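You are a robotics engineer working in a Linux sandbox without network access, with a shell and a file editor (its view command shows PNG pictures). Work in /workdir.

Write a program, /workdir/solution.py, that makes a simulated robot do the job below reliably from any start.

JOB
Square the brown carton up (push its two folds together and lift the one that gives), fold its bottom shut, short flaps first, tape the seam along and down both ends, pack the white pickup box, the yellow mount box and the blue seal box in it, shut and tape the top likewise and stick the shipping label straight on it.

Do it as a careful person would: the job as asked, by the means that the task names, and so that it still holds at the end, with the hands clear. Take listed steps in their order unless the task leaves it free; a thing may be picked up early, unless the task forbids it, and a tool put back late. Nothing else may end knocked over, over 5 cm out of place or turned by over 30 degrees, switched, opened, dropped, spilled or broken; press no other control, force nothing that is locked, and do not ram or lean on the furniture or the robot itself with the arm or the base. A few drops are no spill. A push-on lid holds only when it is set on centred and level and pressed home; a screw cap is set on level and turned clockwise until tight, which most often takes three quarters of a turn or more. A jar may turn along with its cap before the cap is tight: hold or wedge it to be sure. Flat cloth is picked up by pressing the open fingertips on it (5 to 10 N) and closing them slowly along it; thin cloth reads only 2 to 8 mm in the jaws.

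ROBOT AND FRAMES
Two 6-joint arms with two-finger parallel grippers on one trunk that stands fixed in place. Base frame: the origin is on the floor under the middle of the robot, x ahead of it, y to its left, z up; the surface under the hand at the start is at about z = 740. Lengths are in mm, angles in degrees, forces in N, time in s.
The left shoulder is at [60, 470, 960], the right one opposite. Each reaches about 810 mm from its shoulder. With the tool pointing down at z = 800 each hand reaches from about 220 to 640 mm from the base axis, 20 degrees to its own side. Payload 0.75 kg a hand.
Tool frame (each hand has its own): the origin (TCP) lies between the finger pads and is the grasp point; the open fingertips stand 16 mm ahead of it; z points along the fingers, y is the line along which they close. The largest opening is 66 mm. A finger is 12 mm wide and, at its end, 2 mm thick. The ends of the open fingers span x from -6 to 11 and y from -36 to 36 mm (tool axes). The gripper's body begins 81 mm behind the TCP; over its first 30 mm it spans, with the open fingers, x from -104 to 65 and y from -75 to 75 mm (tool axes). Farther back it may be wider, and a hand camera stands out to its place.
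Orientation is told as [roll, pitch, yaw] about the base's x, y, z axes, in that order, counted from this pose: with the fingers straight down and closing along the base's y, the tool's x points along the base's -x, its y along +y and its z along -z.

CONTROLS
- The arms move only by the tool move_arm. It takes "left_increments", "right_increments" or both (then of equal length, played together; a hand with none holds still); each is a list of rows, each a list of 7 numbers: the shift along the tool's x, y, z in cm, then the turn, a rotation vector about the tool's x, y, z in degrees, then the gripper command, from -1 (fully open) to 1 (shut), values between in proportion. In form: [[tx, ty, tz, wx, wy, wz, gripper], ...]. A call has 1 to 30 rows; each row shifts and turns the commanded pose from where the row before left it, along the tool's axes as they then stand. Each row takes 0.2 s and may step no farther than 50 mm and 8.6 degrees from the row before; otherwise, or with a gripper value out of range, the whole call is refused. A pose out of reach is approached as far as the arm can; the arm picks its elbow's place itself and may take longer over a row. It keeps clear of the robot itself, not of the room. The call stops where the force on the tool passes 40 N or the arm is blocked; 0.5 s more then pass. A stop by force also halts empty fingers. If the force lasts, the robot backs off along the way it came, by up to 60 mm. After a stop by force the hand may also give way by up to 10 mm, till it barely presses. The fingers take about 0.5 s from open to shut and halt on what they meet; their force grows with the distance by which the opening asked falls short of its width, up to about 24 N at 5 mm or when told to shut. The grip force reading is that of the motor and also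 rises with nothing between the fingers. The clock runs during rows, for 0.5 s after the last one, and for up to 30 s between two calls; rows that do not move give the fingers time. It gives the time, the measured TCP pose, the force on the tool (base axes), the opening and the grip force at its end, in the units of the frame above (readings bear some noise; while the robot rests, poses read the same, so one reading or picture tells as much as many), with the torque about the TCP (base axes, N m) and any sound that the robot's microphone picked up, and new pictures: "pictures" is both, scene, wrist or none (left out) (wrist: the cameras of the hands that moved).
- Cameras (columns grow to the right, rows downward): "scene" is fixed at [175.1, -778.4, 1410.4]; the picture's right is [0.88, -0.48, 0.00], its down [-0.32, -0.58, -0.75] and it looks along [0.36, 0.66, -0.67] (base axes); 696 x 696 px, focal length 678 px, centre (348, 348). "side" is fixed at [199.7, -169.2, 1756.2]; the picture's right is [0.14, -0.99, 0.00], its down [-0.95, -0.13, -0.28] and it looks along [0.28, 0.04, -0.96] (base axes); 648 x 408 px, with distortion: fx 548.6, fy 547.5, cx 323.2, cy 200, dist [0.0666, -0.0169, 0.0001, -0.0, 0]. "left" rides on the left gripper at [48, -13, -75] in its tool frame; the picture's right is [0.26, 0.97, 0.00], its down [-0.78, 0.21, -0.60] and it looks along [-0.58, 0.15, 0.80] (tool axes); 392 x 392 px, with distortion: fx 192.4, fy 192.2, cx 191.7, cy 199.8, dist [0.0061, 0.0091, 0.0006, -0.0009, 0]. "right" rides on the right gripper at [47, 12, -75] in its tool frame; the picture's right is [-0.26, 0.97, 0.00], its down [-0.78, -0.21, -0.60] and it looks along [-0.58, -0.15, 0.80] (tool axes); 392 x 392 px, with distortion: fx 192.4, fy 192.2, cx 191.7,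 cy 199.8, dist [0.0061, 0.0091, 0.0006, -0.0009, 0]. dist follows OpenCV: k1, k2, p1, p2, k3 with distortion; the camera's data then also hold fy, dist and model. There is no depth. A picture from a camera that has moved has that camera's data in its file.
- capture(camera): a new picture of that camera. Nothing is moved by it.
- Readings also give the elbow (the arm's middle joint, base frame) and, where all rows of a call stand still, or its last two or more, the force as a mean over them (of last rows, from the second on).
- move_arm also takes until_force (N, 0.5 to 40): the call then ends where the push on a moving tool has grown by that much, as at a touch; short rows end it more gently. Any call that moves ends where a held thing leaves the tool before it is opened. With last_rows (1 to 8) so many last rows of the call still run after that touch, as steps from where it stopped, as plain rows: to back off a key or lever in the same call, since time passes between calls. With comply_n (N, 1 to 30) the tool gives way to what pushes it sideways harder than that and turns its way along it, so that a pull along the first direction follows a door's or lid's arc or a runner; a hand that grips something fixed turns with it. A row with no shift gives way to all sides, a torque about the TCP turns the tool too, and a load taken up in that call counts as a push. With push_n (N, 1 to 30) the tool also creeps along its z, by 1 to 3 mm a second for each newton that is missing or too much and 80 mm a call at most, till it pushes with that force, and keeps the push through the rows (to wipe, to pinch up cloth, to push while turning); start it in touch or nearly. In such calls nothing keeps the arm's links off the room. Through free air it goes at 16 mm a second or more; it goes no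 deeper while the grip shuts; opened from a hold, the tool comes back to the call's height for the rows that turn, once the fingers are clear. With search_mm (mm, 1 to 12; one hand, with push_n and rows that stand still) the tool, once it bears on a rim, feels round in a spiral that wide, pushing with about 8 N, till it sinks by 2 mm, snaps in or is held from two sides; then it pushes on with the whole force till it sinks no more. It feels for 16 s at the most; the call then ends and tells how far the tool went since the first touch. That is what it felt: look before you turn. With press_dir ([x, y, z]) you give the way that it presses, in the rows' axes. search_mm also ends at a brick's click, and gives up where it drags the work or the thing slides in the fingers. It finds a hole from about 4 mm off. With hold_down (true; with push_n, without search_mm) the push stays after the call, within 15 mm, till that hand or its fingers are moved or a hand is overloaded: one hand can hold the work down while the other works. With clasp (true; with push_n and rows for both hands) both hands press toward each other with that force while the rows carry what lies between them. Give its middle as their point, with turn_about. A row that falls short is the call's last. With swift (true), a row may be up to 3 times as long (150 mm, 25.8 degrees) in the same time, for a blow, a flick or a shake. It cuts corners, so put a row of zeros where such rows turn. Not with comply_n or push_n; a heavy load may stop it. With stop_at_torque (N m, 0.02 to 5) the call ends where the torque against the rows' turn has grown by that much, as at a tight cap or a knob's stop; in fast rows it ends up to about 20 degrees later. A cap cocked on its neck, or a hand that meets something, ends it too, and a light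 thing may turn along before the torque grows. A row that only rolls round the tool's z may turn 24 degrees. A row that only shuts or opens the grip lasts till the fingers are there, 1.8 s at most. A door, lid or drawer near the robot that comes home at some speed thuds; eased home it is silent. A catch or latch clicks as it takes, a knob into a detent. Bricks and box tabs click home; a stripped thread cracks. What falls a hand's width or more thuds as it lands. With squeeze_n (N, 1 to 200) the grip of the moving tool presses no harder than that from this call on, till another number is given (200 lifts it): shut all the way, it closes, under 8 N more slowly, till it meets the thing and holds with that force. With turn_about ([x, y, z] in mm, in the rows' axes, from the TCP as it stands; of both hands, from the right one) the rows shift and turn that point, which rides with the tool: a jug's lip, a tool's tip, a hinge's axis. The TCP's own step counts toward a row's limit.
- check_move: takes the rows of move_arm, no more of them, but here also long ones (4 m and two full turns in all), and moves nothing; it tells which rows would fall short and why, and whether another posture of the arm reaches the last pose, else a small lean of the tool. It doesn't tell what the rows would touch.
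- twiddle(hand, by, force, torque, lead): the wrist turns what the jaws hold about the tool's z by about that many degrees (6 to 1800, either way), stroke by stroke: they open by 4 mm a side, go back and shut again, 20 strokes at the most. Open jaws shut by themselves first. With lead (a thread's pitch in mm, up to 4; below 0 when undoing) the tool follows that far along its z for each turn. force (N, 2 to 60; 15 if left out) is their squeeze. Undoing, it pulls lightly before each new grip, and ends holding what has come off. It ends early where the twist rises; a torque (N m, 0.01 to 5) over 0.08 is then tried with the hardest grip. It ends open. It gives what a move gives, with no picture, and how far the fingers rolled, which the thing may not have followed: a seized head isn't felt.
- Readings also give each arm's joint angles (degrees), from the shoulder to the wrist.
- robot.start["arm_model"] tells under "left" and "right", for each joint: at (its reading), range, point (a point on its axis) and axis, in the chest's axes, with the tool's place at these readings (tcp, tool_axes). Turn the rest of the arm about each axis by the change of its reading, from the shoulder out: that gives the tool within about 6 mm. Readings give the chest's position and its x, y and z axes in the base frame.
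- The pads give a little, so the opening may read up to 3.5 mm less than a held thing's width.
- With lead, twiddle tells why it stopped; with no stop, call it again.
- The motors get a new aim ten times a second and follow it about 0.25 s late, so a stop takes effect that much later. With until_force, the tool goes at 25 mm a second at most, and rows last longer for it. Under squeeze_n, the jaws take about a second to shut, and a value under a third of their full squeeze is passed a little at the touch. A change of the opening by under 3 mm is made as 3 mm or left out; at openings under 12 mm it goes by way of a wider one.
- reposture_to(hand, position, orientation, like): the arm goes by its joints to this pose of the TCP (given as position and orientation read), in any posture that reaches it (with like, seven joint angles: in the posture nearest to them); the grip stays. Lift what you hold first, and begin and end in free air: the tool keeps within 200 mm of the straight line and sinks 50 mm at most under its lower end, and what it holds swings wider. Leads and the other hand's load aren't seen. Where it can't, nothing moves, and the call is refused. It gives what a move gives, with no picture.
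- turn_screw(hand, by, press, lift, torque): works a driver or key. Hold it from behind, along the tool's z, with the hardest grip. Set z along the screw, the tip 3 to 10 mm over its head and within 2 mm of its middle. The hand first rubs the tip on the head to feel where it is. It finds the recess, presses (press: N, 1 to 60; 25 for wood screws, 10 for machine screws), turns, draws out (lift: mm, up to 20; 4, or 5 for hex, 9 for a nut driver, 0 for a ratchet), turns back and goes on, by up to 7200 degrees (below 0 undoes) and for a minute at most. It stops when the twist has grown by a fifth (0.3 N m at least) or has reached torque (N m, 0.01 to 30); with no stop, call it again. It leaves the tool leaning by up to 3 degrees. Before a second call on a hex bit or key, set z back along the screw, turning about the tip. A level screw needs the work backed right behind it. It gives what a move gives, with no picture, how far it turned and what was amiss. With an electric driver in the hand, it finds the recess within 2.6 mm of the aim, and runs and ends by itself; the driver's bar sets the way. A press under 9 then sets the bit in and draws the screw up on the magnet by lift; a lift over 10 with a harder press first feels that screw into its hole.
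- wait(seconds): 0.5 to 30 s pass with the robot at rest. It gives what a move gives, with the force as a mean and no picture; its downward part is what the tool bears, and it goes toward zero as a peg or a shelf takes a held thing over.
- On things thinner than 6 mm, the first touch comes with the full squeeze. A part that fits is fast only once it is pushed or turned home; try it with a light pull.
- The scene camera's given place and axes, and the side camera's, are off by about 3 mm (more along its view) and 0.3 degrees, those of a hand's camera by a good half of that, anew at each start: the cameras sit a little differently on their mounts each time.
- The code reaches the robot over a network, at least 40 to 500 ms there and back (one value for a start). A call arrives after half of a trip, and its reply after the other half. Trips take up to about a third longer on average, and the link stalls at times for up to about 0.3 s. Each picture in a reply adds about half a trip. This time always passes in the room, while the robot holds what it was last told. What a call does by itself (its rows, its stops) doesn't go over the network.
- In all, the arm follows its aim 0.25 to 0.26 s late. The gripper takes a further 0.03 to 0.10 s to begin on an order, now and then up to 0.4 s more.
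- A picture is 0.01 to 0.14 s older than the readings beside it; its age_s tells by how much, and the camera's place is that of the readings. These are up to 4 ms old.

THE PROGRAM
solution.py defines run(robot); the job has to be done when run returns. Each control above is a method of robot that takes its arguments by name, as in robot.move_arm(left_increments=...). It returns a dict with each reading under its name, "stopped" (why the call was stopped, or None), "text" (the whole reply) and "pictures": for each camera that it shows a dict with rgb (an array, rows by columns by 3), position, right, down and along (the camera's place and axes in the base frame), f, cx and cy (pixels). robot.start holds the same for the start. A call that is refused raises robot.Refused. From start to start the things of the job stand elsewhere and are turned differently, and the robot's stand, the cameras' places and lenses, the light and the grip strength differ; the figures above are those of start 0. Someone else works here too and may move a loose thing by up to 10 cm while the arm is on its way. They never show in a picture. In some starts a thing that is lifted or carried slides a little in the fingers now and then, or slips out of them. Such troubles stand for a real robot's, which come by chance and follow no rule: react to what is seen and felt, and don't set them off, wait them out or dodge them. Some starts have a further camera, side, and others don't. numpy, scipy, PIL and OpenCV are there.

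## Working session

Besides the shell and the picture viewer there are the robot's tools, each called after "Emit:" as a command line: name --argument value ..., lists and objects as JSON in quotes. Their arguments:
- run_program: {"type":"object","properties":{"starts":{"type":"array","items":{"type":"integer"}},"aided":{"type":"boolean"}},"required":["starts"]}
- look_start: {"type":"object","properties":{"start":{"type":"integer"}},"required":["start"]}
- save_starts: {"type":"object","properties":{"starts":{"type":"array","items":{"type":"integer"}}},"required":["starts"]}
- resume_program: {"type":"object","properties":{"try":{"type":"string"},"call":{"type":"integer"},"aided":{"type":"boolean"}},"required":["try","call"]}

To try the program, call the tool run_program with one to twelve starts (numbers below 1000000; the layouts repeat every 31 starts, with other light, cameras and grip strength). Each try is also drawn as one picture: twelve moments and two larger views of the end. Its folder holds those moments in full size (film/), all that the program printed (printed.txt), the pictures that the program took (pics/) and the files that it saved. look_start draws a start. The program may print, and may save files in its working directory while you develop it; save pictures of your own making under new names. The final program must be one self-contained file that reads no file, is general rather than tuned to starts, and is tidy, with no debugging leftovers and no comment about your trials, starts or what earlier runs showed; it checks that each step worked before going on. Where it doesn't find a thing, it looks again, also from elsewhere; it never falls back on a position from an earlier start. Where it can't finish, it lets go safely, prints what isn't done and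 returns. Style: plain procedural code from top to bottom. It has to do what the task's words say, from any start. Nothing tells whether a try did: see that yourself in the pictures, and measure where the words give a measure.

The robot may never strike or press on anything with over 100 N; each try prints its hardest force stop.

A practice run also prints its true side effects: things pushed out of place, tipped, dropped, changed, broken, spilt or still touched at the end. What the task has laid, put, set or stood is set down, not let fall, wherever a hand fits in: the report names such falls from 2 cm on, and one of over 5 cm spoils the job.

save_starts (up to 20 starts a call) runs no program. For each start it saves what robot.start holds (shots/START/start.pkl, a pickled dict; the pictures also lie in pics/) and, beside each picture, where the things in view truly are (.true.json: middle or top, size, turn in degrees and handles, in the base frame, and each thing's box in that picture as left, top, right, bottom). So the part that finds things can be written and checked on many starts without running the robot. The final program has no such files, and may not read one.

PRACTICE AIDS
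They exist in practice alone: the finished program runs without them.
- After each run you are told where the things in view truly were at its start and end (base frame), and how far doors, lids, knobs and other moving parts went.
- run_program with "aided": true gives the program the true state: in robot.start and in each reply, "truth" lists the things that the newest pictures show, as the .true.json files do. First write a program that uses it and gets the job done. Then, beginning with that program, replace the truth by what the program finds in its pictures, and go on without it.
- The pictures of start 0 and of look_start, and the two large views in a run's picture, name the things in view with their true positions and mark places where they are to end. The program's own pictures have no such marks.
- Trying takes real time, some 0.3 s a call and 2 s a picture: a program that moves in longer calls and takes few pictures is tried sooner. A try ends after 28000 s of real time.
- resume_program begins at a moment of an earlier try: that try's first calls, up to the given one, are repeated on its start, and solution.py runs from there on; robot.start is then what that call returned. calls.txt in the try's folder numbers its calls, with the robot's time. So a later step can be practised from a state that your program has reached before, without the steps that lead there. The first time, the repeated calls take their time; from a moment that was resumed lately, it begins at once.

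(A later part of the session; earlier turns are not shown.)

View /tmp/corners113.png

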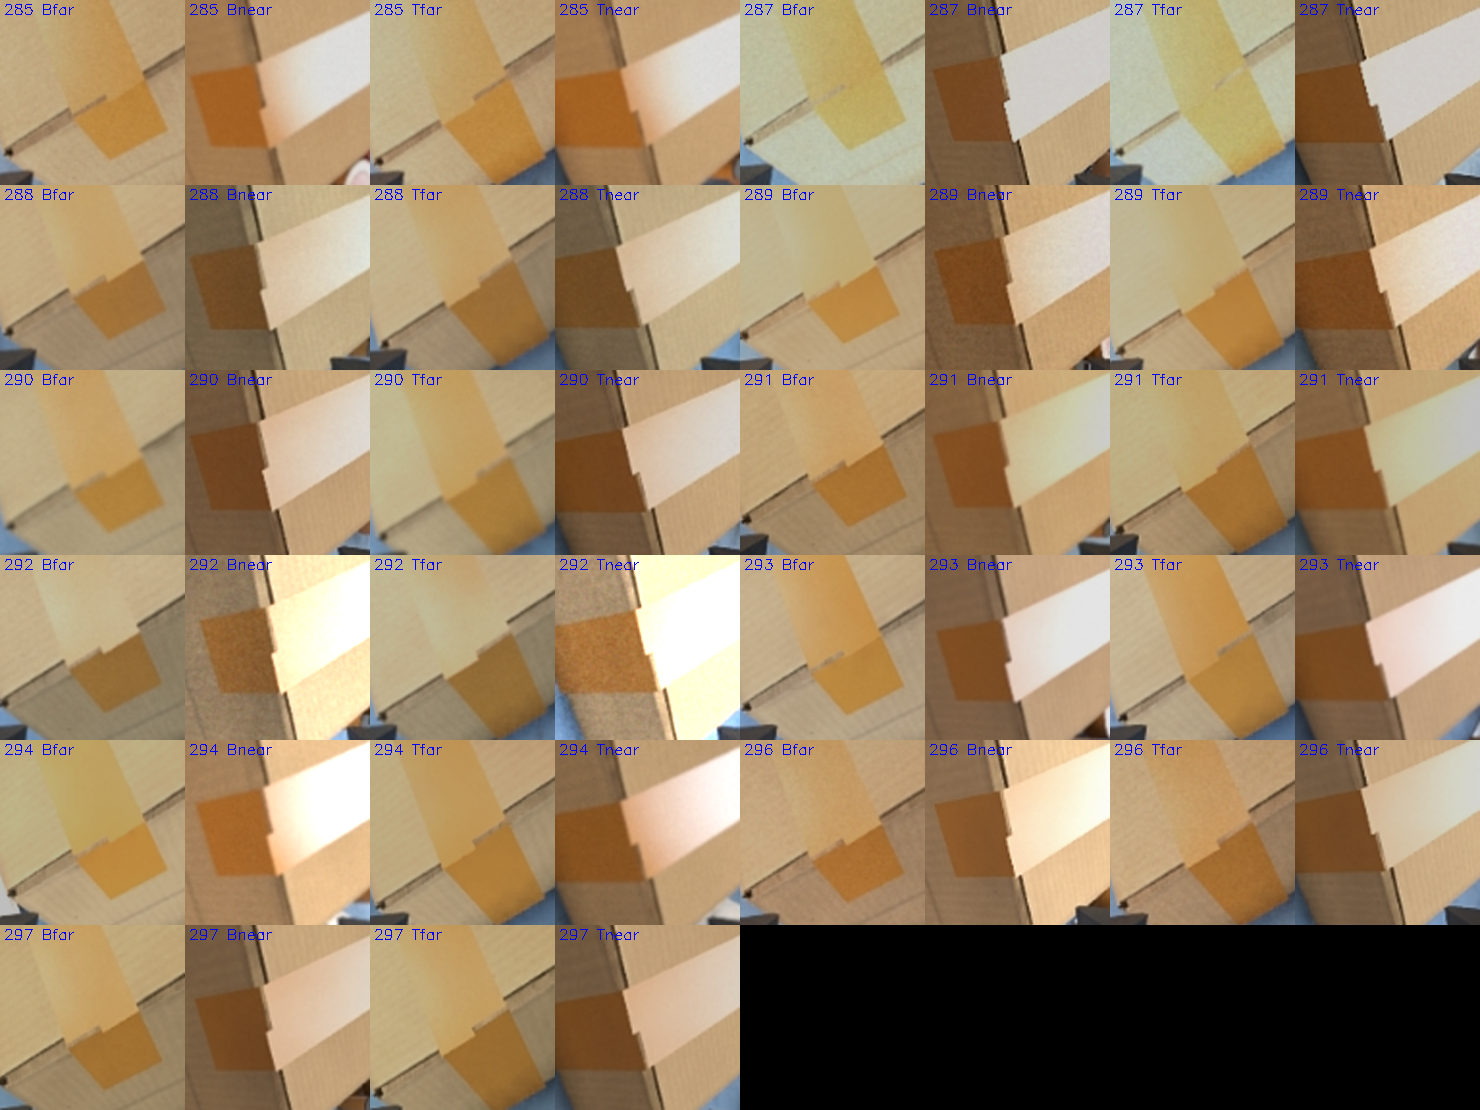

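View /tmp/chk113a.png

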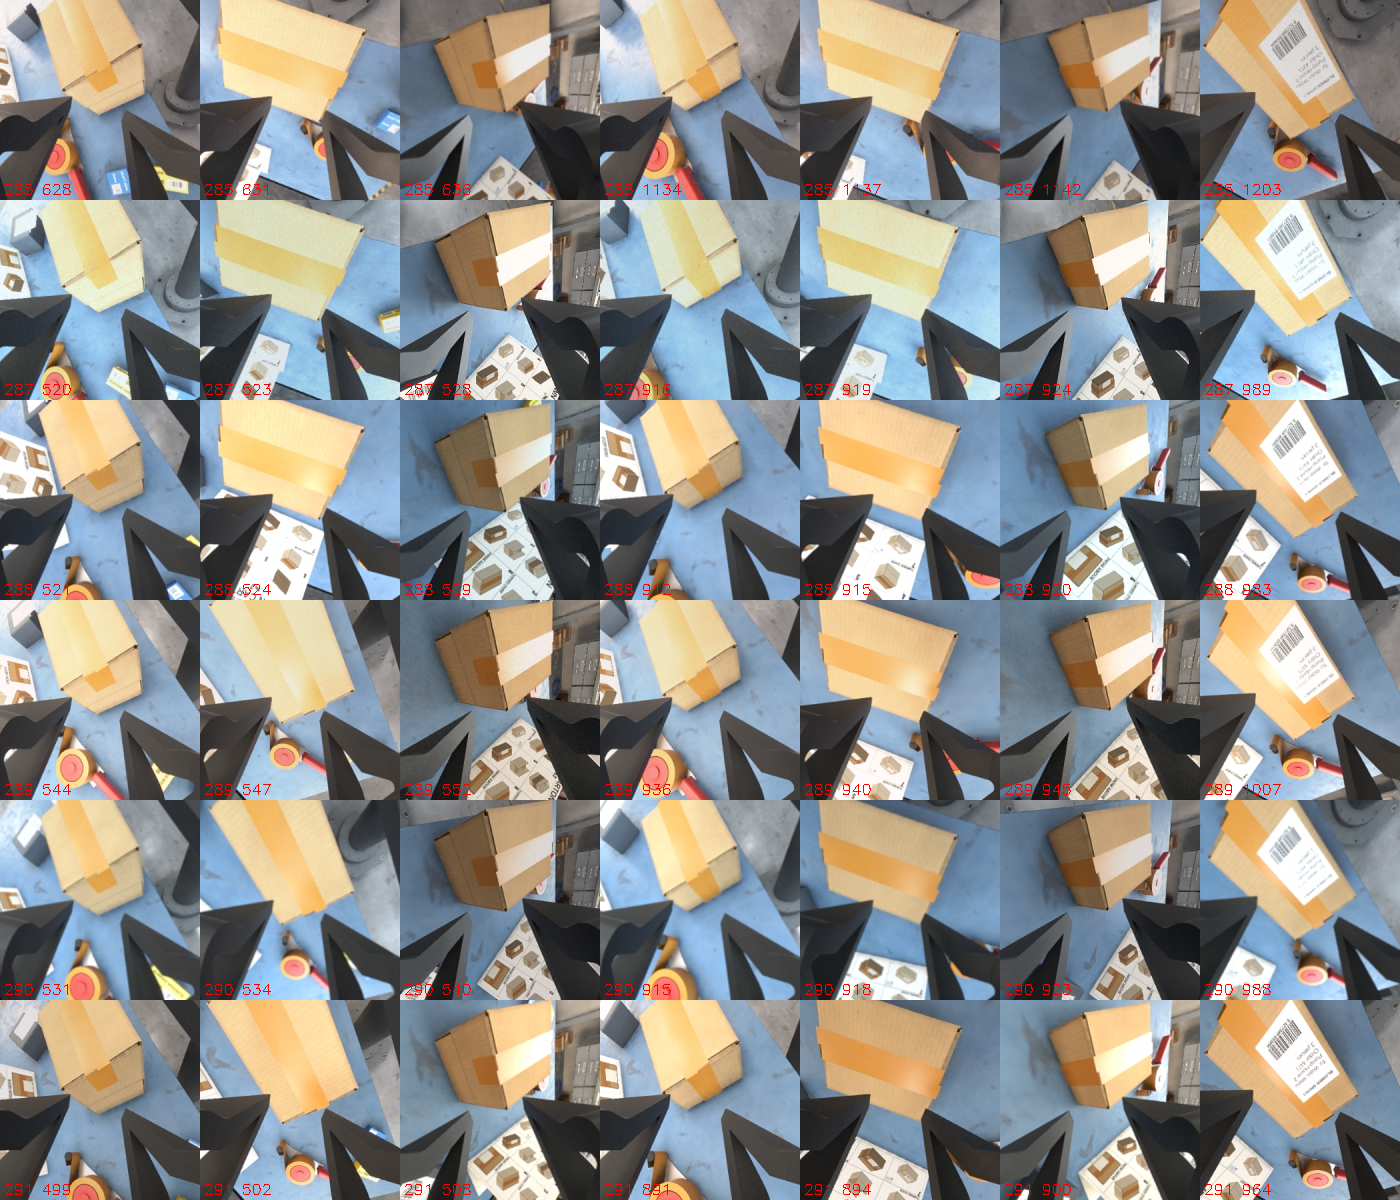

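View /tmp/chk113b.png

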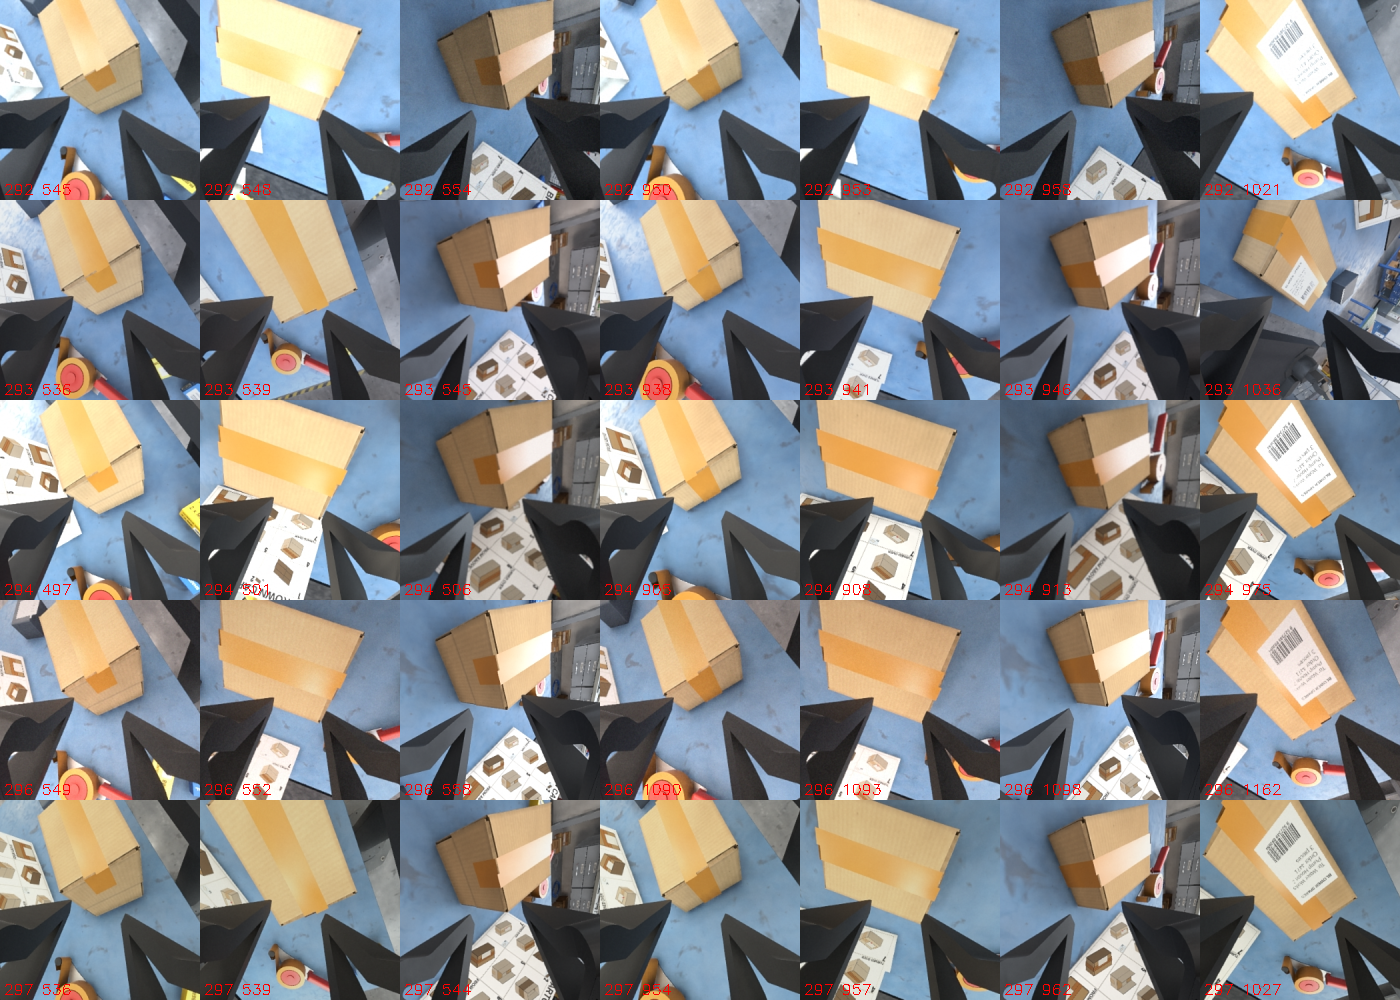

